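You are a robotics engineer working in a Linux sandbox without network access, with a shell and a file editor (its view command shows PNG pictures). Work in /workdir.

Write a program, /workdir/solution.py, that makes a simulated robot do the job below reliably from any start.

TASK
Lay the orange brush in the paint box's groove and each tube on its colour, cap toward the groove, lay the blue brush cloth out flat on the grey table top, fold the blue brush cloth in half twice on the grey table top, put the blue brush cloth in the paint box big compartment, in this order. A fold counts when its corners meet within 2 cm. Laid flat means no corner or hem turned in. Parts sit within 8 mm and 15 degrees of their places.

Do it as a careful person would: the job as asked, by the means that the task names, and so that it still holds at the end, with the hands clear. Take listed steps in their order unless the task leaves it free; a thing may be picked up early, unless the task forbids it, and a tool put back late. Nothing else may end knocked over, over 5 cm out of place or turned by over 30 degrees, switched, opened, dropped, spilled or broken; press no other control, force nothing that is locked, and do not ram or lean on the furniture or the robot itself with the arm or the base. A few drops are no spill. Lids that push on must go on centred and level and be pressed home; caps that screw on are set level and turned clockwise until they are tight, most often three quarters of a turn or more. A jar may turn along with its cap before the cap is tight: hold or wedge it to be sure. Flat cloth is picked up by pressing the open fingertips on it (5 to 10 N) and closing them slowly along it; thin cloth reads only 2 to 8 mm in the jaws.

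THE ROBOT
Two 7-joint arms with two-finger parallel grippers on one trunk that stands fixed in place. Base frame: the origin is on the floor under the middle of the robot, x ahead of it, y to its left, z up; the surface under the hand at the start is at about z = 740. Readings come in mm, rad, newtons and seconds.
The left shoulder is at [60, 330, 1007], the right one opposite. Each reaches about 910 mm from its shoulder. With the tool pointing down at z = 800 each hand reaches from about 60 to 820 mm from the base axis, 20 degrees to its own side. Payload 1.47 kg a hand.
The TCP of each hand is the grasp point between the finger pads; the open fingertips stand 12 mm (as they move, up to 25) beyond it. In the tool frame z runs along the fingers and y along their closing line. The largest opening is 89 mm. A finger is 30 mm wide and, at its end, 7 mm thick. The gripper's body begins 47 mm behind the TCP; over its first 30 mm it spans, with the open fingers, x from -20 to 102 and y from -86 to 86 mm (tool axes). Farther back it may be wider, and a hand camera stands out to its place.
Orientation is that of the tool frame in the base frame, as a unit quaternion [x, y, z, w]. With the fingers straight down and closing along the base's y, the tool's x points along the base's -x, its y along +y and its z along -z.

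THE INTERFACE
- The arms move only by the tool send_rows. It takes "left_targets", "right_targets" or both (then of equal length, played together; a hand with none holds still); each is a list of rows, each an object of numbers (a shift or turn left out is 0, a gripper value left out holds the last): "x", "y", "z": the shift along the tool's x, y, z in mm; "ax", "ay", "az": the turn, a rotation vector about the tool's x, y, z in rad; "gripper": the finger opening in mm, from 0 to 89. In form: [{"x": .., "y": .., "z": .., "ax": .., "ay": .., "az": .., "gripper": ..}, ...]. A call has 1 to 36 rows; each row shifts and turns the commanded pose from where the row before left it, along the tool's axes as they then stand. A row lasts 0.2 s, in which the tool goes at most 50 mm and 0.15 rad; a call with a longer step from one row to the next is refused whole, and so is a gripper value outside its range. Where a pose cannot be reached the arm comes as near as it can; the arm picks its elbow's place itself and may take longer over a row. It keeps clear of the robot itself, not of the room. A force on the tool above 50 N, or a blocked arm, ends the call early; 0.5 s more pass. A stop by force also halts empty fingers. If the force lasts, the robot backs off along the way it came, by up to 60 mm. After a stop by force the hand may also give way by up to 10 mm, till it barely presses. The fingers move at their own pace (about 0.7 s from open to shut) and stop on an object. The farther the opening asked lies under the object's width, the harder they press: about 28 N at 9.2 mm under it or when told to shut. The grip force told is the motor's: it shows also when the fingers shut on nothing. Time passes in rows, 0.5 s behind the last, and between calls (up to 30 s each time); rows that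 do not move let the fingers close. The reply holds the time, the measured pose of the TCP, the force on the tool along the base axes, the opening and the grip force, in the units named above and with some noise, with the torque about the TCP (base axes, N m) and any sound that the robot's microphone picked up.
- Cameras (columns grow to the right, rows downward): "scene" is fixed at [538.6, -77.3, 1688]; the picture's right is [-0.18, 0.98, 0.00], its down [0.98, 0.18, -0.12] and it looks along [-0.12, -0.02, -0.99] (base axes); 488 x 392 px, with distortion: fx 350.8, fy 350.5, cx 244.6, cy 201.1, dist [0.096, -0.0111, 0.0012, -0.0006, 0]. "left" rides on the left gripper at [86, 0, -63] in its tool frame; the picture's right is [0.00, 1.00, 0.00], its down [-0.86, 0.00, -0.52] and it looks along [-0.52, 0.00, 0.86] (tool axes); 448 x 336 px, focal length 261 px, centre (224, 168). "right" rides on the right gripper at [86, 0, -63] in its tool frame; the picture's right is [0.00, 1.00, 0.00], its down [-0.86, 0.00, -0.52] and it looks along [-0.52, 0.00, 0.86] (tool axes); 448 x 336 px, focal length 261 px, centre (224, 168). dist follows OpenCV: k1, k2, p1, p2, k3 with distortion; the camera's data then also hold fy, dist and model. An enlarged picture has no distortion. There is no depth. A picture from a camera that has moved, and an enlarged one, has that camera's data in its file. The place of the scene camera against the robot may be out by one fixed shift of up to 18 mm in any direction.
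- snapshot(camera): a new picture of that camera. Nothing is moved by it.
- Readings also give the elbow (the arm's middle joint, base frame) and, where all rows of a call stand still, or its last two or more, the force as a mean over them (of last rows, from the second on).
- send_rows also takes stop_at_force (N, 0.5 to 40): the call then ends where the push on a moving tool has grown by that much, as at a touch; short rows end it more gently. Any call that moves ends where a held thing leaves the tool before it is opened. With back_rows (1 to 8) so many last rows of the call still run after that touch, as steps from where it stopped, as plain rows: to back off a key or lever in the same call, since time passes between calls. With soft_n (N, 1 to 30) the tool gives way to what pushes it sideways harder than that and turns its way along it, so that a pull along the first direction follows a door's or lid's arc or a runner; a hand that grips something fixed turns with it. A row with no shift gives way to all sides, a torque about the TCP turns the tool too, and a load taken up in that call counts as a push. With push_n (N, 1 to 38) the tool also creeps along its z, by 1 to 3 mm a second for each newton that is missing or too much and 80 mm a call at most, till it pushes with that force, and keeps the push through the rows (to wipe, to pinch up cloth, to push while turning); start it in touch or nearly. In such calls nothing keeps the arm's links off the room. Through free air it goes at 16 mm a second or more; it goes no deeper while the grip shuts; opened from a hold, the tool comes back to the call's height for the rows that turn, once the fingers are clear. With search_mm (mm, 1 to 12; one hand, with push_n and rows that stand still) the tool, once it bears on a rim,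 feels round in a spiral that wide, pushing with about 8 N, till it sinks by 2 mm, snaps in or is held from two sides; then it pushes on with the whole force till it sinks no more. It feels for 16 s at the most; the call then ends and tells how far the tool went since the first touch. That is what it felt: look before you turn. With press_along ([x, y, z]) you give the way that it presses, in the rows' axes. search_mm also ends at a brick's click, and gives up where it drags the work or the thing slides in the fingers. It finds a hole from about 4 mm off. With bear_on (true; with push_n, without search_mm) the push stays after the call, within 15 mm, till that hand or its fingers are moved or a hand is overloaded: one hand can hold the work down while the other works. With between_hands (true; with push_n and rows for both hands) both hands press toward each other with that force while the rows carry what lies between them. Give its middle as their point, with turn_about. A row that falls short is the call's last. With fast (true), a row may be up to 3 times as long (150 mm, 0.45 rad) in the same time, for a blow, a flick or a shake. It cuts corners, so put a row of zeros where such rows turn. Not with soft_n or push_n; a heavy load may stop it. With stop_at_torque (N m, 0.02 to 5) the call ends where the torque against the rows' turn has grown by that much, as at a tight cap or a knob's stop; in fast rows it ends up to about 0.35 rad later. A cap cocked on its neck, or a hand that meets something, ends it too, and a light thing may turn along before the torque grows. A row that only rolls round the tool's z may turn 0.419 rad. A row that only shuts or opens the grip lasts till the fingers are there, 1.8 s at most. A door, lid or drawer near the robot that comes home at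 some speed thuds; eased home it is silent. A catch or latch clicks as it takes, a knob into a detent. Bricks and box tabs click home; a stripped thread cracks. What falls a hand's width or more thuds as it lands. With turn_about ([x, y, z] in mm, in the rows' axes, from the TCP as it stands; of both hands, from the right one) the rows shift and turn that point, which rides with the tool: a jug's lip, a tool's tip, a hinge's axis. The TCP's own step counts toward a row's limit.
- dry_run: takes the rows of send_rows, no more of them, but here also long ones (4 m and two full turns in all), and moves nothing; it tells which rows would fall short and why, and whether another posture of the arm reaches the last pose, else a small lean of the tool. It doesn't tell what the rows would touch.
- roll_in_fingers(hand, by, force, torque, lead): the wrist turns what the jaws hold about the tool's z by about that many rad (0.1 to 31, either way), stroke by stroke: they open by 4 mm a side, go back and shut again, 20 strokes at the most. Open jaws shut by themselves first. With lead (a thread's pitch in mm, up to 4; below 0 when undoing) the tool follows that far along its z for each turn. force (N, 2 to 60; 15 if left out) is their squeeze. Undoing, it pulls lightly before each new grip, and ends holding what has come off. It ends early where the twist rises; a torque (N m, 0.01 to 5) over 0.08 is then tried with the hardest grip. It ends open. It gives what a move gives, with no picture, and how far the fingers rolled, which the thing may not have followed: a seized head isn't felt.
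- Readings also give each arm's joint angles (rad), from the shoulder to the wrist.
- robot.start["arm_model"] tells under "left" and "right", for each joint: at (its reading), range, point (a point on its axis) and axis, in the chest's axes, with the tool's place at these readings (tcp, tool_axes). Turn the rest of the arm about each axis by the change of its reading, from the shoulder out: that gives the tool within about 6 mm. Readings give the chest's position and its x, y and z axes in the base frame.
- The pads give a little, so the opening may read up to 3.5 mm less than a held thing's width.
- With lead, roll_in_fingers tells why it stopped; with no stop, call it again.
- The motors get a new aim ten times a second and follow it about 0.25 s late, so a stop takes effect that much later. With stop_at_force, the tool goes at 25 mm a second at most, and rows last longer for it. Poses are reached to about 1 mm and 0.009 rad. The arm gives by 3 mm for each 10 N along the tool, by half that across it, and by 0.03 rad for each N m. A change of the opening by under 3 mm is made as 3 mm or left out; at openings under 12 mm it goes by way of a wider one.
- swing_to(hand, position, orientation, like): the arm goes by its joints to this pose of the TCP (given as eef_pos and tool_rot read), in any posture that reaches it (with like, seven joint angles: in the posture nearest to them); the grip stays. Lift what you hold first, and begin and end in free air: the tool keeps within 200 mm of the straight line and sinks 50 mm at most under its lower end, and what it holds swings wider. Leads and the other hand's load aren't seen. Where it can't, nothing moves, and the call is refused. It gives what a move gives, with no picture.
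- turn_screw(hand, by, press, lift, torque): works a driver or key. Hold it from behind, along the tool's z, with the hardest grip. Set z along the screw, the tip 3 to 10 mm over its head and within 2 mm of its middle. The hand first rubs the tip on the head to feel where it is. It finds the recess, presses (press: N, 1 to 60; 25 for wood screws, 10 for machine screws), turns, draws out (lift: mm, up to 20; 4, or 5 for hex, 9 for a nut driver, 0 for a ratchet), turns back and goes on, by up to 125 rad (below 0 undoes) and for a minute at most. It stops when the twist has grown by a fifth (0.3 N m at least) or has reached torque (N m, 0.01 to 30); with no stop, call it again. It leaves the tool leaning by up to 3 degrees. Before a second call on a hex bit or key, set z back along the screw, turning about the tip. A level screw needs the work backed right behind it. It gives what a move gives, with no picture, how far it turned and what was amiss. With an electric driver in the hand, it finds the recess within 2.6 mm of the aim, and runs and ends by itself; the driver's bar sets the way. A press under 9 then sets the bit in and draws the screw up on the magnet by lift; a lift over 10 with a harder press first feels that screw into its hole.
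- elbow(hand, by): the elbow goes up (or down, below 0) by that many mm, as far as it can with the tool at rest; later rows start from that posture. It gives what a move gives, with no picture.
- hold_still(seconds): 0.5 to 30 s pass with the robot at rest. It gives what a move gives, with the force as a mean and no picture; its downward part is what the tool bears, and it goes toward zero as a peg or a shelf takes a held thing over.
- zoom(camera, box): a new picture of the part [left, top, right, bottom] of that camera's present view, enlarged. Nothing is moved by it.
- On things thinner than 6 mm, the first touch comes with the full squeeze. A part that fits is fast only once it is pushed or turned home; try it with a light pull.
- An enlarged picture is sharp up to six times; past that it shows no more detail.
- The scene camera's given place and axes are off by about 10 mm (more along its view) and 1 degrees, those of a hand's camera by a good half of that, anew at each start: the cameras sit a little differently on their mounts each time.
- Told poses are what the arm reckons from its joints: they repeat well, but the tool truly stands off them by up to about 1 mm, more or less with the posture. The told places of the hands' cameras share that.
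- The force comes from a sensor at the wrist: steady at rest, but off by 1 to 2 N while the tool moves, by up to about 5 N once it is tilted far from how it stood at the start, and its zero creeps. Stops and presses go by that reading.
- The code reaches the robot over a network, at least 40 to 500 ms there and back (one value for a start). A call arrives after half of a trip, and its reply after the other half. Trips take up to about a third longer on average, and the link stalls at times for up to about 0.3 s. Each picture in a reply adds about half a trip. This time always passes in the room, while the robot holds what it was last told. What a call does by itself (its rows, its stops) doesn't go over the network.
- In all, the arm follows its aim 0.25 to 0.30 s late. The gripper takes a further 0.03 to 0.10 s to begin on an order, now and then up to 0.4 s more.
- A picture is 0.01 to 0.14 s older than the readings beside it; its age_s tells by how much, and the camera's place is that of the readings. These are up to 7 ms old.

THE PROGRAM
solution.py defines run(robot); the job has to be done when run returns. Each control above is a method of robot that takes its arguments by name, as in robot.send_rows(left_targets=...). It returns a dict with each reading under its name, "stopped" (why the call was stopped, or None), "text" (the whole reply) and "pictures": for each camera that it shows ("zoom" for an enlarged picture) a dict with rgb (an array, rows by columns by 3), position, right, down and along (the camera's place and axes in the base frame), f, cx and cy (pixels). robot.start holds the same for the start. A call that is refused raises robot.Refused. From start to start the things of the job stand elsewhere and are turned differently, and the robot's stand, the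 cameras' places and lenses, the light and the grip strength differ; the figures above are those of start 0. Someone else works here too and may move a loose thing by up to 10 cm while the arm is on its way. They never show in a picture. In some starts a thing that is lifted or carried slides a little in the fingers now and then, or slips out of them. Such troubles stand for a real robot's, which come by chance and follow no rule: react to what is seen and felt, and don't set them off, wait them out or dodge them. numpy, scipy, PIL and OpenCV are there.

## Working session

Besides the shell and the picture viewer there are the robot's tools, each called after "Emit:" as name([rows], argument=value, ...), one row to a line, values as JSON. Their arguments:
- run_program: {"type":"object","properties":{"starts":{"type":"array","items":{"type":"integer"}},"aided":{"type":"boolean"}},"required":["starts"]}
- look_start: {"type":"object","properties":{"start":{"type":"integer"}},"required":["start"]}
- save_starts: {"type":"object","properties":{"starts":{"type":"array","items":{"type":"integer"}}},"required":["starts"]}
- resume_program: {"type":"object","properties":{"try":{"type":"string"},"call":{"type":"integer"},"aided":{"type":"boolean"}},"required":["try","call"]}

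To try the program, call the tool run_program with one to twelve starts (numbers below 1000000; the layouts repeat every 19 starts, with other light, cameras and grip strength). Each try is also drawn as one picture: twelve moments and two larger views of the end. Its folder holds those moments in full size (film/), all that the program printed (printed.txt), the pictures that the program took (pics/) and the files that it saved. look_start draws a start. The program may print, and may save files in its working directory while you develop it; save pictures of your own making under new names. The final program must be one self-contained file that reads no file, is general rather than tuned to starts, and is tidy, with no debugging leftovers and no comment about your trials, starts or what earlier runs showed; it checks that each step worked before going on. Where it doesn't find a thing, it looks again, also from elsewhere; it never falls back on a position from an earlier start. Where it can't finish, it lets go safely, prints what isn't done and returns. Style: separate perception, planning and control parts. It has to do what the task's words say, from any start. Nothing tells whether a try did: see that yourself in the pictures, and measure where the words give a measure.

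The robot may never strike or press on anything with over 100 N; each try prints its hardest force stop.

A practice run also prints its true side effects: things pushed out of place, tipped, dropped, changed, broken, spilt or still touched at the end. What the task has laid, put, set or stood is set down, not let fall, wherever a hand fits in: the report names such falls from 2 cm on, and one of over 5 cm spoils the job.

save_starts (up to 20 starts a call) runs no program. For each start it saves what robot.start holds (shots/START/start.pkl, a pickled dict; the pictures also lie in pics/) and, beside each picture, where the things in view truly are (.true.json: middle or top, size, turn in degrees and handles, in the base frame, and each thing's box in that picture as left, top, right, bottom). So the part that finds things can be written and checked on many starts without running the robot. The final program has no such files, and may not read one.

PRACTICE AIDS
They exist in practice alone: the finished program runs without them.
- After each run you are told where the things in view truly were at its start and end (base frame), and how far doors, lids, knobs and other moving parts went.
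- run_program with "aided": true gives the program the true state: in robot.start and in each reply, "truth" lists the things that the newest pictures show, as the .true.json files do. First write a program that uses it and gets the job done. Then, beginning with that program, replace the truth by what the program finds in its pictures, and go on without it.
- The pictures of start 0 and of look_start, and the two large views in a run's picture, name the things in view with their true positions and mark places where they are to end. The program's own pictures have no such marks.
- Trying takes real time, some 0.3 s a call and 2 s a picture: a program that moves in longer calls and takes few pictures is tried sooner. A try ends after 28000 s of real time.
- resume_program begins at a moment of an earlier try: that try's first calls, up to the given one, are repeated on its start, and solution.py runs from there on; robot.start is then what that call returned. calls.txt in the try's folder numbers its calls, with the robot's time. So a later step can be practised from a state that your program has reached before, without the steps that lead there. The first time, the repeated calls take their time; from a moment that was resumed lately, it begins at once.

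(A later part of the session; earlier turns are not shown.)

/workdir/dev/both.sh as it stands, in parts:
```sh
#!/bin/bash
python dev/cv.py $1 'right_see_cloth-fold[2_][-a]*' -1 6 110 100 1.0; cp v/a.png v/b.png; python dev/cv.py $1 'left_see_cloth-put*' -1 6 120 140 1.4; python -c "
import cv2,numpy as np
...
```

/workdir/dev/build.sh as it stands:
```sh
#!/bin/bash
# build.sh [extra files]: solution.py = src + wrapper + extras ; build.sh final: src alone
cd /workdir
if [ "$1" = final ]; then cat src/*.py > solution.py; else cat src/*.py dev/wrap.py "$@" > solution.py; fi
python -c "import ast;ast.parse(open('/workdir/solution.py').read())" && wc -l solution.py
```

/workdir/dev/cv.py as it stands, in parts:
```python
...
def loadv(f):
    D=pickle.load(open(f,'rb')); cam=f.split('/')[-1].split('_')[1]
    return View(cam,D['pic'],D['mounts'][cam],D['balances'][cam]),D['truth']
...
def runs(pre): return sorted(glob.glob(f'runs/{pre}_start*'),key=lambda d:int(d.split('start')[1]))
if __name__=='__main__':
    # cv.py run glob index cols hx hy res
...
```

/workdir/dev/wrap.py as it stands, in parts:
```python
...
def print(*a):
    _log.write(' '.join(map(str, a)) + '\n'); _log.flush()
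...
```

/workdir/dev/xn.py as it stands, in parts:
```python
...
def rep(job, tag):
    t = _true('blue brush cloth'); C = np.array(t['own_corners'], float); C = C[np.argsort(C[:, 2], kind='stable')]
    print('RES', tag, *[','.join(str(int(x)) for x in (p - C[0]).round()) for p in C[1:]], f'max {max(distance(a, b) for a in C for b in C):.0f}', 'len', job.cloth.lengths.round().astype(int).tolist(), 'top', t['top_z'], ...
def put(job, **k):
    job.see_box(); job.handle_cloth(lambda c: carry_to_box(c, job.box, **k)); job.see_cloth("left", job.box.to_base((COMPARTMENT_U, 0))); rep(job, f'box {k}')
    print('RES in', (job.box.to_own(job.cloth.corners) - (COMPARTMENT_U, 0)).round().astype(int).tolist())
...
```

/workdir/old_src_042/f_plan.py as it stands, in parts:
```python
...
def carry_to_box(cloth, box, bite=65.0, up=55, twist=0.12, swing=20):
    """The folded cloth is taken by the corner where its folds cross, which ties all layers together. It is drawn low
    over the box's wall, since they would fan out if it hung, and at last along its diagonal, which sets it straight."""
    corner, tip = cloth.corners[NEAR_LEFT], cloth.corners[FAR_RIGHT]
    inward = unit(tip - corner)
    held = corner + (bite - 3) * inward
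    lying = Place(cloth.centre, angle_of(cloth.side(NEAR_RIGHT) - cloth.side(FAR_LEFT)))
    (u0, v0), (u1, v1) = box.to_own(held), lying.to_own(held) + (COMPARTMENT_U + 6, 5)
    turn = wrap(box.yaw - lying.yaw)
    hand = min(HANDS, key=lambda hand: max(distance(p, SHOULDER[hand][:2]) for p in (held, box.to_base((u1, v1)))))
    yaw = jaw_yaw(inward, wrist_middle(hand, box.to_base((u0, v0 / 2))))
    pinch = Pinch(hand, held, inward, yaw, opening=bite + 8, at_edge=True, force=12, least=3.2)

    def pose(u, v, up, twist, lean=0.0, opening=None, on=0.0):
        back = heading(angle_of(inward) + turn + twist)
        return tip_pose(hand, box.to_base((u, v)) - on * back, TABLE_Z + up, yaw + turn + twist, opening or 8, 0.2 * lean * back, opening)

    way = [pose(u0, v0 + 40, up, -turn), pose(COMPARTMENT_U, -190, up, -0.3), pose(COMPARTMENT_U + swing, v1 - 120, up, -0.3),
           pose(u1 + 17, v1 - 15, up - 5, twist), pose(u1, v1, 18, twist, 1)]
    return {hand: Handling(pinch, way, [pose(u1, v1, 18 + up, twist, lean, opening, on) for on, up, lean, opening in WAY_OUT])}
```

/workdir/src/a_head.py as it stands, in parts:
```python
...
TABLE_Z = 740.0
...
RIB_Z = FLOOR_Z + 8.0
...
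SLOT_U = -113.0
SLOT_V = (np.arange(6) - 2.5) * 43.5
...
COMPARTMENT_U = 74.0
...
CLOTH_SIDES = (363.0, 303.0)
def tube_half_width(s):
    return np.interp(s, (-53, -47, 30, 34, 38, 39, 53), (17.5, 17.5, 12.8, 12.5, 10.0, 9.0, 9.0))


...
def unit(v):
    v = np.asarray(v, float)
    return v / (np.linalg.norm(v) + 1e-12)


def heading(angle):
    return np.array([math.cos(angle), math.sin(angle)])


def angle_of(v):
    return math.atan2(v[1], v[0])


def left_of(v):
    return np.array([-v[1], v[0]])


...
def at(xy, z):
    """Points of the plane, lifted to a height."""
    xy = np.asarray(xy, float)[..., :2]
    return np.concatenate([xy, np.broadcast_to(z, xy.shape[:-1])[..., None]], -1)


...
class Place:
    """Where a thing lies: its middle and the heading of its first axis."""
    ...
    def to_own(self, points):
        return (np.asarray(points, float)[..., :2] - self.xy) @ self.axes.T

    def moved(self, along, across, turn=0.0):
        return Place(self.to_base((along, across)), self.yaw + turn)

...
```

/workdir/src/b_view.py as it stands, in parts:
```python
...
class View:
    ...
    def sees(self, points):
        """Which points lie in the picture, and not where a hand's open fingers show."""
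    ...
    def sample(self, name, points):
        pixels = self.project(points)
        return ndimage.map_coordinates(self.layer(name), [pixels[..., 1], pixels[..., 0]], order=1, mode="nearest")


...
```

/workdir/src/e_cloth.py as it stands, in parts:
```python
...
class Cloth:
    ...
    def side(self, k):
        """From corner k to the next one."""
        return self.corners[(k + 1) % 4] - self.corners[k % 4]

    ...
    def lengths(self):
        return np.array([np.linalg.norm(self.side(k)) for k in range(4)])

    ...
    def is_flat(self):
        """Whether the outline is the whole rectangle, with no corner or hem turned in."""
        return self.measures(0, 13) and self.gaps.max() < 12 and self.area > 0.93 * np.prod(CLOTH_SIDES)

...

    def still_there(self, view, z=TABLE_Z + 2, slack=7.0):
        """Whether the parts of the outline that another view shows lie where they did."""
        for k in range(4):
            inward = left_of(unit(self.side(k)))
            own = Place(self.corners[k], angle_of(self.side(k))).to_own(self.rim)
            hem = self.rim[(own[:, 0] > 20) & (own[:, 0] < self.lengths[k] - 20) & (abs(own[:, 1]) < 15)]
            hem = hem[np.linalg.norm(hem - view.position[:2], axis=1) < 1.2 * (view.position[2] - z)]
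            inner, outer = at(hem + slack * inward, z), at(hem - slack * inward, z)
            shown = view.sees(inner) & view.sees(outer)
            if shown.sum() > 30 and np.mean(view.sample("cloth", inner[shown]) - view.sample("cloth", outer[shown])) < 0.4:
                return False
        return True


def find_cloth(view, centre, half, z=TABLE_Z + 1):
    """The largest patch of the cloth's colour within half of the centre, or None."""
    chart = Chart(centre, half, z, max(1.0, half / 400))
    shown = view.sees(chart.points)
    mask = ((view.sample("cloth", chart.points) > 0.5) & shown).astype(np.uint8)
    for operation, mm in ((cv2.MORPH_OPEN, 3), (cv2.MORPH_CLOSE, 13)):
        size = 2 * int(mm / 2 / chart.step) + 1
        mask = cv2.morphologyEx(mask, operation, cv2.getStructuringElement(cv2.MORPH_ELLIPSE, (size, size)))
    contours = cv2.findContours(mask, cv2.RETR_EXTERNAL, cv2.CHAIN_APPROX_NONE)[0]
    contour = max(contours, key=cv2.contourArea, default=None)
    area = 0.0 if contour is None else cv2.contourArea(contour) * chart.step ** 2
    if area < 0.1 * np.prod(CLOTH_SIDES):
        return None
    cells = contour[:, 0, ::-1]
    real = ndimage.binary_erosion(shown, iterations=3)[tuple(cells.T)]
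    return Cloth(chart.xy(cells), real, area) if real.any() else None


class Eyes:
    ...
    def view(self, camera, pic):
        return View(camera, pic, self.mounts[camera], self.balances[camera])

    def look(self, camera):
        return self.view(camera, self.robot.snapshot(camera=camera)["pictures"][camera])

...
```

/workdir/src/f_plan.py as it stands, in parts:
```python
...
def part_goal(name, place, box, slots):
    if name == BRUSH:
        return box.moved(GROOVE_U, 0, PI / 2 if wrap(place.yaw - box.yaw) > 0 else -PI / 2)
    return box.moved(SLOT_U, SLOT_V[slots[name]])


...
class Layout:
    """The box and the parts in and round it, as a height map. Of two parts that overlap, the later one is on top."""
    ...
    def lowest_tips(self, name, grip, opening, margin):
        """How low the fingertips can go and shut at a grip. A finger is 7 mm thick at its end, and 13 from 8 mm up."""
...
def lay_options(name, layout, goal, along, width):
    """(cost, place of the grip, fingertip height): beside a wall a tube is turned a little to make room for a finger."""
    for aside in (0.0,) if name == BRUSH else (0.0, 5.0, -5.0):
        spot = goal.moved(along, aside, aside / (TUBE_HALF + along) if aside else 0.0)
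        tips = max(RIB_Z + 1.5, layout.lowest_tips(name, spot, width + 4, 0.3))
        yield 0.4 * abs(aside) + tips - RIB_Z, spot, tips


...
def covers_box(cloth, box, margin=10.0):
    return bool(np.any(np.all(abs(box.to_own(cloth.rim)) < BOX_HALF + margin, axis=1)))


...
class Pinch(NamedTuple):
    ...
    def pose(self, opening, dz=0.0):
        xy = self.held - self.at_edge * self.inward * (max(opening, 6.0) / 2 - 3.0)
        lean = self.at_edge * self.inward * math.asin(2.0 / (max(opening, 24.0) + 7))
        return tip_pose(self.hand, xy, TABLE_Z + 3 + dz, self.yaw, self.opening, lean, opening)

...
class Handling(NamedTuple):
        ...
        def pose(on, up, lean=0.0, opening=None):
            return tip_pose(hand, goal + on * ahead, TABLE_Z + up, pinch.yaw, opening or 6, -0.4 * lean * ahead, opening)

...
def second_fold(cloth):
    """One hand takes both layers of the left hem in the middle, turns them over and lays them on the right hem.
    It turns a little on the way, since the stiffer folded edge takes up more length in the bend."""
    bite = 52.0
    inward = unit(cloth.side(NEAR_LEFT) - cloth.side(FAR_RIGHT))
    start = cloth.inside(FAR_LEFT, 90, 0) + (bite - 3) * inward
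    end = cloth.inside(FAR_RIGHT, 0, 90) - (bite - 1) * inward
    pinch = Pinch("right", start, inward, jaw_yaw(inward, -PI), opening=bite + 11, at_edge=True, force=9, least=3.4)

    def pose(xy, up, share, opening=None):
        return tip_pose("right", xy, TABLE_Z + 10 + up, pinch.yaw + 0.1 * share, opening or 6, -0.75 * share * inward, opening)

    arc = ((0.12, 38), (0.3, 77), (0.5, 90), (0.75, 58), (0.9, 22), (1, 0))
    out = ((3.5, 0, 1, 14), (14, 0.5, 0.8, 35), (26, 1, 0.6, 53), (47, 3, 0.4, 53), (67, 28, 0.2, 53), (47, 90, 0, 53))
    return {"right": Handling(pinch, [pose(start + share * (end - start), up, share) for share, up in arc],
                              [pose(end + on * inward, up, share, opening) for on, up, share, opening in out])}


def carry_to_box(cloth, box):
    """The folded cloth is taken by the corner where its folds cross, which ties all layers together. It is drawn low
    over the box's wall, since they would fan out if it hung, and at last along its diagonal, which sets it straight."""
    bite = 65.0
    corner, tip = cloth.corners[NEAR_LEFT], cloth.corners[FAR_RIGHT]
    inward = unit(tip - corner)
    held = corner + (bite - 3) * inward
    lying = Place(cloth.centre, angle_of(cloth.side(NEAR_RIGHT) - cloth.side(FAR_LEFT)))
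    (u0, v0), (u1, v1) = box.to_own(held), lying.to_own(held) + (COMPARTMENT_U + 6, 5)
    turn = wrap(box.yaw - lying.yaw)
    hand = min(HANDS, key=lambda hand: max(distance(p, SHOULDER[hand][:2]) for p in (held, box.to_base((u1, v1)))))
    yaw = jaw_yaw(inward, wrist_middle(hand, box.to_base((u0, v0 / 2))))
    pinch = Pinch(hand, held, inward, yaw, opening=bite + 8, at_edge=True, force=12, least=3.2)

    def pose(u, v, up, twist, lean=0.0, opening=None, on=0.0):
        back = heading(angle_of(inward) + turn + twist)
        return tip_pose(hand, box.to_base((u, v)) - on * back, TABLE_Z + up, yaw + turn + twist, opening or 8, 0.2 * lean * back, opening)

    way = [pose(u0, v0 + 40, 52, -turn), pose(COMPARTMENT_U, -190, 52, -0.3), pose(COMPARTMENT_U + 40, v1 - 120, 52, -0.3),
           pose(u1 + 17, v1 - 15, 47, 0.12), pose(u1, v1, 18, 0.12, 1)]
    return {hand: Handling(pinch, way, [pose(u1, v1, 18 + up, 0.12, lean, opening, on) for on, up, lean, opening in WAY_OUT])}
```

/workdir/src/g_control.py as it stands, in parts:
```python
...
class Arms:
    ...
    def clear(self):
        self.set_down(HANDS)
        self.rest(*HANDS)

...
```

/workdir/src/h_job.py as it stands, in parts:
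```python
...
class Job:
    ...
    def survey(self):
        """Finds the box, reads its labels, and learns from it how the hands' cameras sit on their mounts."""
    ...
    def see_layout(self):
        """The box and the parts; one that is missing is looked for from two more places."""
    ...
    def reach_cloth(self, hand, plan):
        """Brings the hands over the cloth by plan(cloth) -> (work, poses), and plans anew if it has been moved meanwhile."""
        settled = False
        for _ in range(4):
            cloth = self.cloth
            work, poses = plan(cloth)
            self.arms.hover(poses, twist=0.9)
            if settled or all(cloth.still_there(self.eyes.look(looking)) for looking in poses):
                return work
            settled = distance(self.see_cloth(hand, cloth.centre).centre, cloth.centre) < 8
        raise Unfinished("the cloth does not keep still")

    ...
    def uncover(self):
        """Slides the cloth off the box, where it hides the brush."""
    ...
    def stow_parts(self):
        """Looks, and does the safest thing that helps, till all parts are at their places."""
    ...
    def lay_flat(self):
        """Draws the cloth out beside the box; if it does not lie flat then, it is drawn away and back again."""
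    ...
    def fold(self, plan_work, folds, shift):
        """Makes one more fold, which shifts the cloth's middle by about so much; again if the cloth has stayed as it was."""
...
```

View /workdir/v/a.png

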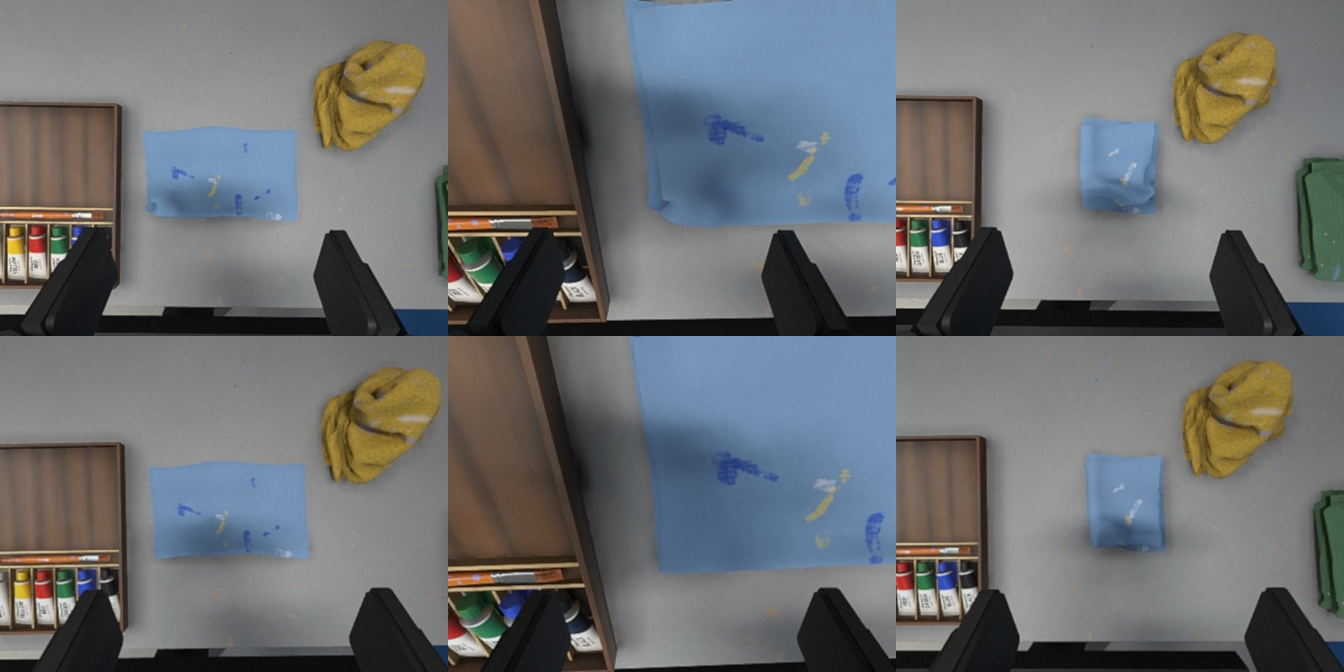

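View /workdir/runs/043_start304/film.png

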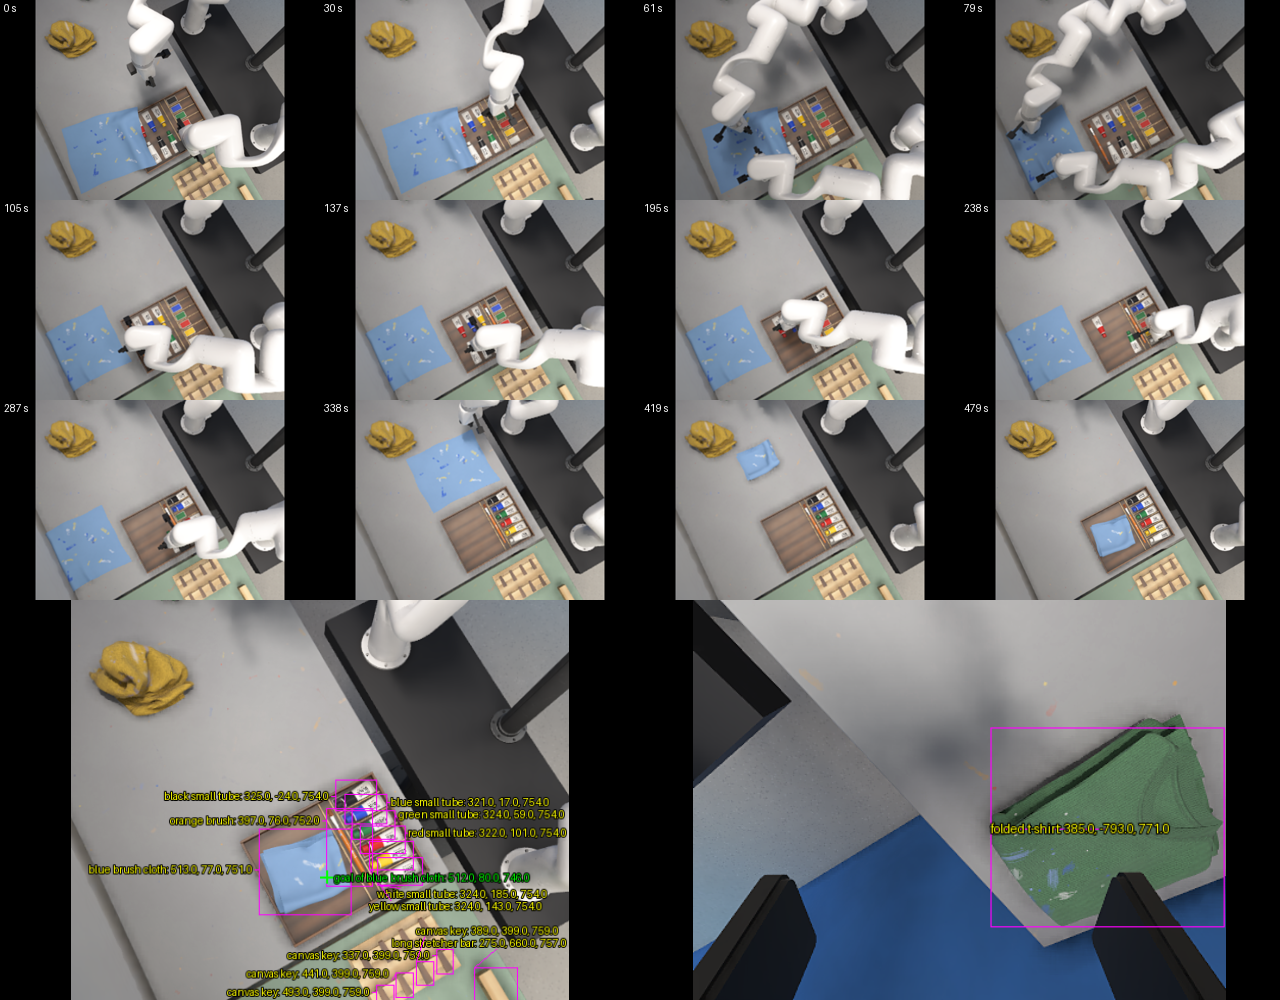

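```bash
cd /workdir && for d in runs/040_start{3,6,13,14,15}; do grep -h -A2 -E 'PIC right see_cloth-(lay_flat|fold_once|fold2)' $d/log.txt | grep -E 'CLOTH|TRUE' | cut -c1-110 | sed -E 's/ gaps.*//; s/ \{.*//'; echo; done | head -24; python - <<'EOF'
exec(''.join(open(f).read() for f in sorted(__import__('glob').glob('/workdir/src/[a-f]_*.py'))))
box=Place((438,180),0); slots=dict(black=0, blue=1, green=2, red=3, yellow=4, white=5)
for nb in (0,2,3.8,5):
  L=Layout(box,{'black':box.moved(SLOT_U,SLOT_V[0]+nb,nb/53)})
  for n in ('black','blue'):
    goal=part_goal(n,None,box,slots); w=2*float(tube_half_width(1))
    print(nb,n,[(a,round(max(RIB_Z+1.5,L.lowest_tips(n,goal.moved(16,a,a/69),w+4,0.3))-RIB_Z,1)) for a in (0,1,2,3,4,5,6)])
EOF
```

```text
CLOTH [[280, 48], [284, -254], [644, -251], [643, 53]] len [301.3 360.6 304.  363.5]
TRUE  [[281, 47, 741], [284, -254, 741], [645, -250, 741], [643, 50, 741]] 743.0 1.0
CLOTH [[392, 41], [391, -264], [575, -254], [569, 52]] len [305.9 183.8 306.2 177.2]
TRUE  [[568, 51, 741], [572, -252, 741], [573, -251, 742], [566, 49, 743]] 759.0 0.52
CLOTH [[401, -106], [391, -258], [574, -257], [584, -98]] len [152.3 182.7 159.6 183.2]
TRUE  [[571, -249, 747], [572, -247, 741], [573, -246, 742], [568, -255, 744]] 771.0 0.27

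CLOTH [[284, 0], [282, -297], [645, -302], [646, 2]] len [297.7 362.4 303.9 362.1]
TRUE  [[284, -2, 741], [283, -299, 741], [645, -301, 741], [647, 0, 741]] 744.0 1.0
CLOTH [[391, -5], [389, -309], [573, -301], [567, 3]] len [303.2 184.2 304.1 175.5]
TRUE  [[572, 1, 741], [571, -301, 741], [573, -301, 742], [567, 1, 743]] 759.0 0.52
CLOTH [[404, -151], [389, -303], [572, -299], [584, -144]] len [153.1 183.6 155.3 180.6]
TRUE  [[574, -293, 747], [570, -298, 741], [572, -297, 742], [568, -300, 744]] 771.0 0.27

CLOTH [[282, 0], [283, -303], [647, -305], [645, 0]] len [303.1 364.4 304.7 363.3]
TRUE  [[284, -1, 741], [283, -302, 741], [645, -306, 741], [646, -3, 741]] 744.0 1.0
CLOTH [[390, -7], [390, -310], [574, -303], [566, 5]] len [303.8 184.8 307.4 176.3]
TRUE  [[569, 3, 741], [571, -300, 741], [573, -303, 743], [565, 0, 743]] 759.0 0.53
CLOTH [[401, -158], [390, -306], [576, -306], [583, -147]] len [147.8 186.1 160.  182.1]
TRUE  [[576, -299, 747], [571, -297, 741], [573, -299, 743], [570, -306, 743]] 770.0 0.27

CLOTH [[282, -2], [281, -304], [644, -307], [645, -2]] len [302.5 363.1 304.8 362.8]
TRUE  [[283, -3, 741], [281, -302, 741], [643, -305, 741], [645, -4, 741]] 744.0 1.0
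CLOTH [[391, -9], [391, -311], [574, -304], [567, 3]] len [302.  183.6 306.5 176.7]
0 black [(0, np.float64(13.5)), (1, np.float64(13.5)), (2, np.float64(13.5)), (3, np.float64(13.5)), (4, np.float64(13.5)), (5, np.float64(5.5)), (6, np.float64(5.5))]
0 blue [(0, 1.5), (1, 1.5), (2, 1.5), (3, 1.5), (4, 1.5), (5, 1.5), (6, 1.5)]
2 black [(0, np.float64(13.5)), (1, np.float64(13.5)), (2, np.float64(13.5)), (3, np.float64(13.5)), (4, np.float64(13.5)), (5, np.float64(5.5)), (6, np.float64(5.5))]
2 blue [(0, np.float64(4.5)), (1, np.float64(2.4)), (2, 1.5), (3, 1.5), (4, 1.5), (5, 1.5), (6, 1.5)]
3.8 black [(0, np.float64(13.5)), (1, np.float64(13.5)), (2, np.float64(13.5)), (3, np.float64(13.5)), (4, np.float64(13.5)), (5, np.float64(5.5)), (6, np.float64(5.5))]
3.8 blue [(0, np.float64(7.5)), (1, np.float64(6.6)), (2, np.float64(5.3)), (3, np.float64(3.5)), (4, 1.5), (5, 1.5), (6, 1.5)]
5 black [(0, np.float64(13.5)), (1, np.float64(13.5)), (2, np.float64(13.5)), (3, np.float64(13.5)), (4, np.float64(13.5)), (5, np.float64(5.5)), (6, np.float64(5.5))]
5 blue [(0, np.float64(10.5)), (1, np.float64(8.1)), (2, np.float64(7.3)), (3, np.float64(6.3)), (4, np.float64(4.7)), (5, np.float64(2.5)), (6, 1.5)]
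```

```bash
cd /workdir && for s in 306 309 310 311; do grep LAYOUT runs/043_start$s/log.txt | tail -1; done; grep -E 'LAYOUT|STOP' runs/043_start309/log.txt | cut -c1-200; cat dev/pv.py | head -30; cat runs/043_start309/calls.txt | sed -n 40,44p | cut -c1-300
```

```text
LAYOUT [437.2 180. ] 0.5 red:[321,197],-3 blue:[325,116],4 green:[324,157],-0 yellow:[323,240],-4 black:[327,74],5 white:[324,286],-2 brush:[397,179],-90
LAYOUT [438.4 179.5] -0.1 red:[322,198],-3 blue:[327,119],5 green:[332,158],0 yellow:[326,241],-3 black:[327,73],2 white:[327,283],-6 brush:[401,178],-91
LAYOUT [436.7 180.5] 0.6 red:[322,199],-2 blue:[324,118],5 green:[323,157],-1 yellow:[323,242],-2 black:[328,74],5 white:[324,285],-2 brush:[399,177],-90
LAYOUT [437.6 178.8] 0.4 red:[324,197],-3 blue:[325,115],3 green:[325,156],-0 yellow:[325,239],-5 black:[327,73],5 white:[322,284],-2 brush:[398,176],-90
LAYOUT [438.6 179.8] -0.0 red:[549,114],91 blue:[497,114],90 green:[446,246],-90 yellow:[445,113],90 black:[498,246],-90 white:[550,246],-89 brush:[591,182],-91
   STOP stopped in row 6 (left hand): the force on the tool changed by as much as was asked; the commanded pose now lies on the row's line, as far a
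LAYOUT [438.5 179.9] -0.0 red:[549,114],90 blue:[497,113],90 green:[446,246],-90 yellow:[445,114],90 black:[498,246],-90 white:[550,247],-89 brush:[397,179],-91
LAYOUT [438.4 179.6] -0.1 red:[549,113],90 blue:[497,114],90 green:[445,246],-90 yellow:[446,113],90 black:[326,73],2 white:[550,246],-89 brush:[398,178],-90
LAYOUT [438.7 180. ] -0.0 red:[549,113],90 blue:[498,114],90 green:[446,246],-90 yellow:[445,114],90 black:[327,73],3 white:[327,284],-6 brush:[397,178],-91
LAYOUT [438.4 179.5] -0.0 red:[549,113],90 blue:[327,118],4 green:[446,246],-90 yellow:[445,114],90 black:[327,73],2 white:[326,283],-6 brush:[397,178],-91
LAYOUT [438.3 179.9] 0.1 red:[549,114],90 blue:[327,118],5 green:[445,246],-90 yellow:[326,241],-4 black:[327,73],2 white:[326,284],-6 brush:[398,178],-90
   STOP stopped in row 11 (left hand): the held thing left the tool; the commanded pose is now the measured one
LAYOUT [438.5 179.9] -0.1 red:[439,151],29 blue:[327,119],5 green:[446,247],-90 yellow:[326,241],-4 black:[327,73],2 white:[326,284],-6 brush:[398,180],-90
LAYOUT [438.6 179.8] 0.0 red:[322,198],-3 blue:[327,118],5 green:[446,246],-90 yellow:[326,241],-4 black:[326,73],2 white:[326,284],-6 brush:[398,178],-91
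   STOP stopped in row 12 (left hand): the held thing left the tool; the commanded pose is now the measured one
LAYOUT [438.6 179.7] 0.0 red:[322,198],-3 blue:[327,118],4 green:[335,158],0 yellow:[326,242],-3 black:[327,73],2 white:[326,284],-6 brush:[401,178],-92
LAYOUT [438.9 180.2] 0.1 red:[322,199],-3 blue:[328,118],4 green:[332,158],-0 yellow:[326,241],-4 black:[327,74],2 white:[326,284],-6 brush:[401,179],-91
LAYOUT [438.4 179.5] -0.1 red:[322,198],-3 blue:[327,119],5 green:[332,158],0 yellow:[326,241],-3 black:[327,73],2 white:[327,283],-6 brush:[401,178],-91
# pv.py run_dir first count : top views of the box
exec(open('dev/cv.py').read().split("if __name__")[0])
import re
d=sys.argv[1]; t=open(f'runs/{d}/log.txt').read(); ims=[]
L=t.split('\n'); last=None; items=[]
for i,l in enumerate(L):
    m=re.match(r'\[(\d+)\] PIC left see_box',l)
    if m: last=int(m[1])
    if l.startswith('LAYOUT'):
        m=re.match(r'LAYOUT \[\s*([\d.]+)\s+([\d.]+)',l); nx=next((x for x in L[i+1:] if x.startswith(('NOTE did','LAYOUT'))),'')
        items.append((last,(float(m[1]),float(m[2])),nx[9:].replace('transfer ','').replace("'crowding': 8.0",'C') if nx.startswith('NOTE') else '',re.findall(r'(\w+):\[(-?\d+),(-?\d+)\],(-?\d+)',l)))
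for k in eval(sys.argv[2]):
    n,c,tag,P=items[k]
    v,T=loadv(glob.glob(f'runs/{d}/p{n:03d}*')[0]); im,px=top(v,c,190,150,1.15,z=756); cv2.putText(im,f'{k} {tag}',(3,12),0,0.45,(255,0,255))
    for nm,x,y,a in P: cv2.circle(im,px((float(x),float(y))),2,(0,255,255),-1)
    ims.append(im)
sheet(ims,min(6,len(ims))); print(len(items))
40 117.3 s send_rows
41 117.4 s snapshot
42 119.5 s send_rows
43 121.6 s send_rows
44 123.3 s send_rows
```

```bash
cd /workdir && cat > dev/stt.py <<'EOF'
# still_there test on logged pictures
import sys; pres=sys.argv[1:]; sys.argv=['x']
exec(open('dev/cv.py').read().replace("__main__","no"))
import copy
rng=np.random.default_rng(0); tot=Counter(); bad=Counter(); miss=Counter()
for pre in pres:
  for d in runs(pre):
    cloth=None
    for f in sorted(glob.glob(d+'/p*.pkl')):
        n=f.split('/')[-1]
        if '_see_cloth' in n and 'scene' not in n:
            v,_=loadv(f); cloth=find_cloth(v,v.position[:2],400); group=[]
        elif '_reach_cloth' in n[:24] and cloth:
            v,_=loadv(f); key=(n.split('-')[-1][:-4],round(cloth.area/np.prod(CLOTH_SIDES)*4) if 'fold' in n else 0,v.camera); tot[key]+=1
            if not cloth.still_there(v): bad[key]+=1
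            for a in rng.uniform(0,6.3,4):
                c=copy.copy(cloth); s=20*heading(a); c.rim=cloth.rim+s; c.corners=cloth.corners+s; miss[key]+=c.still_there(v)/4
for k in tot: print(k,tot[k],'false',bad[k],'missed20',miss[k])
EOF
python dev/stt.py 043
python - <<'EOF'
p='/workdir/src/e_cloth.py'; s=open(p).read()
a=s.index('    def still_there'); b=s.index('def find_cloth')
s=s[:a]+'''    def still_there(self, view, slack=7.0):
        """Whether the parts of the outline that another view shows lie where they did; an edge may stand off the table."""
        for k in range(4):
            inward = left_of(unit(self.side(k)))
            own = Place(self.corners[k], angle_of(self.side(k))).to_own(self.rim)
            hem = self.rim[(own[:, 0] > 20) & (own[:, 0] < self.lengths[k] - 20) & (abs(own[:, 1]) < 15)]
            hem = hem[np.linalg.norm(hem - view.position[:2], axis=1) < 1.2 * (view.position[2] - TABLE_Z)]
            inner, outer = (np.array([at(hem + way * inward, TABLE_Z + up) for up in (1, 20)]) for way in (slack, -slack))
            shown = np.all(view.sees(inner) & view.sees(outer), 0)
            contrast = view.sample("cloth", inner).max(0) - view.sample("cloth", outer).min(0)
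            if shown.sum() > 30 and contrast[shown].mean() < 0.4:
                return False
        return True


'''+s[b:]
open(p,'w').write(s)
EOF
echo; python dev/stt.py 043
```

```text
('uncover', 0, 'left') 10 false 6 missed20 1.0
('lay_flat', 0, 'left') 10 false 0 missed20 0.0
('lay_flat', 0, 'right') 10 false 0 missed20 0.0
('fold', 4, 'left') 10 false 0 missed20 0.5
('fold', 4, 'right') 10 false 0 missed20 0.25
('fold', 2, 'right') 10 false 9 missed20 0.0
('put_in_box', 0, 'right') 1 false 1 missed20 0.0
('put_in_box', 0, 'left') 9 false 0 missed20 0.0
('uncover', 0, 'right') 4 false 3 missed20 0.0

('uncover', 0, 'left') 10 false 0 missed20 1.5
('lay_flat', 0, 'left') 10 false 0 missed20 0.0
('lay_flat', 0, 'right') 10 false 0 missed20 0.0
('fold', 4, 'left') 10 false 0 missed20 4.25
('fold', 4, 'right') 10 false 0 missed20 4.0
('fold', 2, 'right') 10 false 0 missed20 0.0
('put_in_box', 0, 'right') 1 false 0 missed20 0.0
('put_in_box', 0, 'left') 9 false 0 missed20 0.0
('uncover', 0, 'right') 4 false 0 missed20 0.75
```

```bash
cd /workdir && python - <<'EOF'
def sub(p,a,b):
    s=open(p).read(); assert a in s,(p,a); open(p,'w').write(s.replace(a,b))
sub('src/e_cloth.py','''def still_there(self, view, slack=7.0):
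        """Whether the parts of the outline that another view shows lie where they did; an edge may stand off the table."""''','''def still_there(self, view, raised, slack=7.0):
        """Whether the parts of the outline that another view shows lie where they did. Its edges may be raised by so much."""''')
sub('src/e_cloth.py','for up in (1, 20)]','for up in (1, raised)]')
sub('src/h_job.py','''            if settled or all(cloth.still_there(self.eyes.look(looking)) for looking in poses):''','''            raised = 3 if cloth.is_flat() and not covers_box(cloth, self.box) else 20
            if settled or all(cloth.still_there(self.eyes.look(looking), raised) for looking in poses):''')
sub('src/f_plan.py','''        yield 0.4 * abs(aside) + tips - RIB_Z, spot, tips''','''        yield 0.7 * abs(aside) + 0.5 * (tips - RIB_Z), spot, tips''')
sub('src/f_plan.py','(bite - 1) * inward','(bite - 4) * inward')
sub('src/f_plan.py','pinch.yaw + 0.1 * share','pinch.yaw + 0.12 * share')
sub('src/f_plan.py','def carry_to_box(cloth, box):','def carry_to_box(cloth, box, swing=(40, -120), twist=0.12):')
sub('src/f_plan.py','''pose(COMPARTMENT_U + 40, v1 - 120, 52, -0.3),
           pose(u1 + 17, v1 - 15, 47, 0.12), pose(u1, v1, 18, 0.12, 1)]''','''pose(COMPARTMENT_U + swing[0], v1 + swing[1], 52, -0.3),
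           pose(u1 + 17, v1 - 15, 47, twist), pose(u1, v1, 18, twist, 1)]''')
sub('src/f_plan.py','18 + up, 0.12, lean','18 + up, twist, lean')
EOF
cat > dev/x12.py <<'EOF'
VARIANTS = [dict(swing=(45, -45)), dict(swing=(62, -65))]
def experiment(robot):
    job = Job(robot); job.survey(); job.uncover(); job.stow_parts(); job.lay_flat(); job.fold(first_fold, 1, (30, 0))
    job.fold(second_fold, 2, (0, -70)); rep(job, 'f2 {}')
    put(job, **VARIANTS[int(round(robot.start['left_eef_pos'][0] * 10)) % len(VARIANTS)]); job.see_layout(); job.arms.clear()
EOF
sed -n '/^def rep/,/^def fold2/p' dev/xn.py; dev/build.sh dev/xn.py dev/x12.py
```

```text
def rep(job, tag):
    t = _true('blue brush cloth'); C = np.array(t['own_corners'], float); C = C[np.argsort(C[:, 2], kind='stable')]
    print('RES', tag, *[','.join(str(int(x)) for x in (p - C[0]).round()) for p in C[1:]], f'max {max(distance(a, b) for a in C for b in C):.0f}', 'len', job.cloth.lengths.round().astype(int).tolist(), 'top', t['top_z'], t['lies_open'])
def put(job, **k):
    job.see_box(); job.handle_cloth(lambda c: carry_to_box(c, job.box, **k)); job.see_cloth("left", job.box.to_base((COMPARTMENT_U, 0))); rep(job, f'box {k}')
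    print('RES in', (job.box.to_own(job.cloth.corners) - (COMPARTMENT_U, 0)).round().astype(int).tolist())
def fold2(job, **k):
1714 solution.py
```

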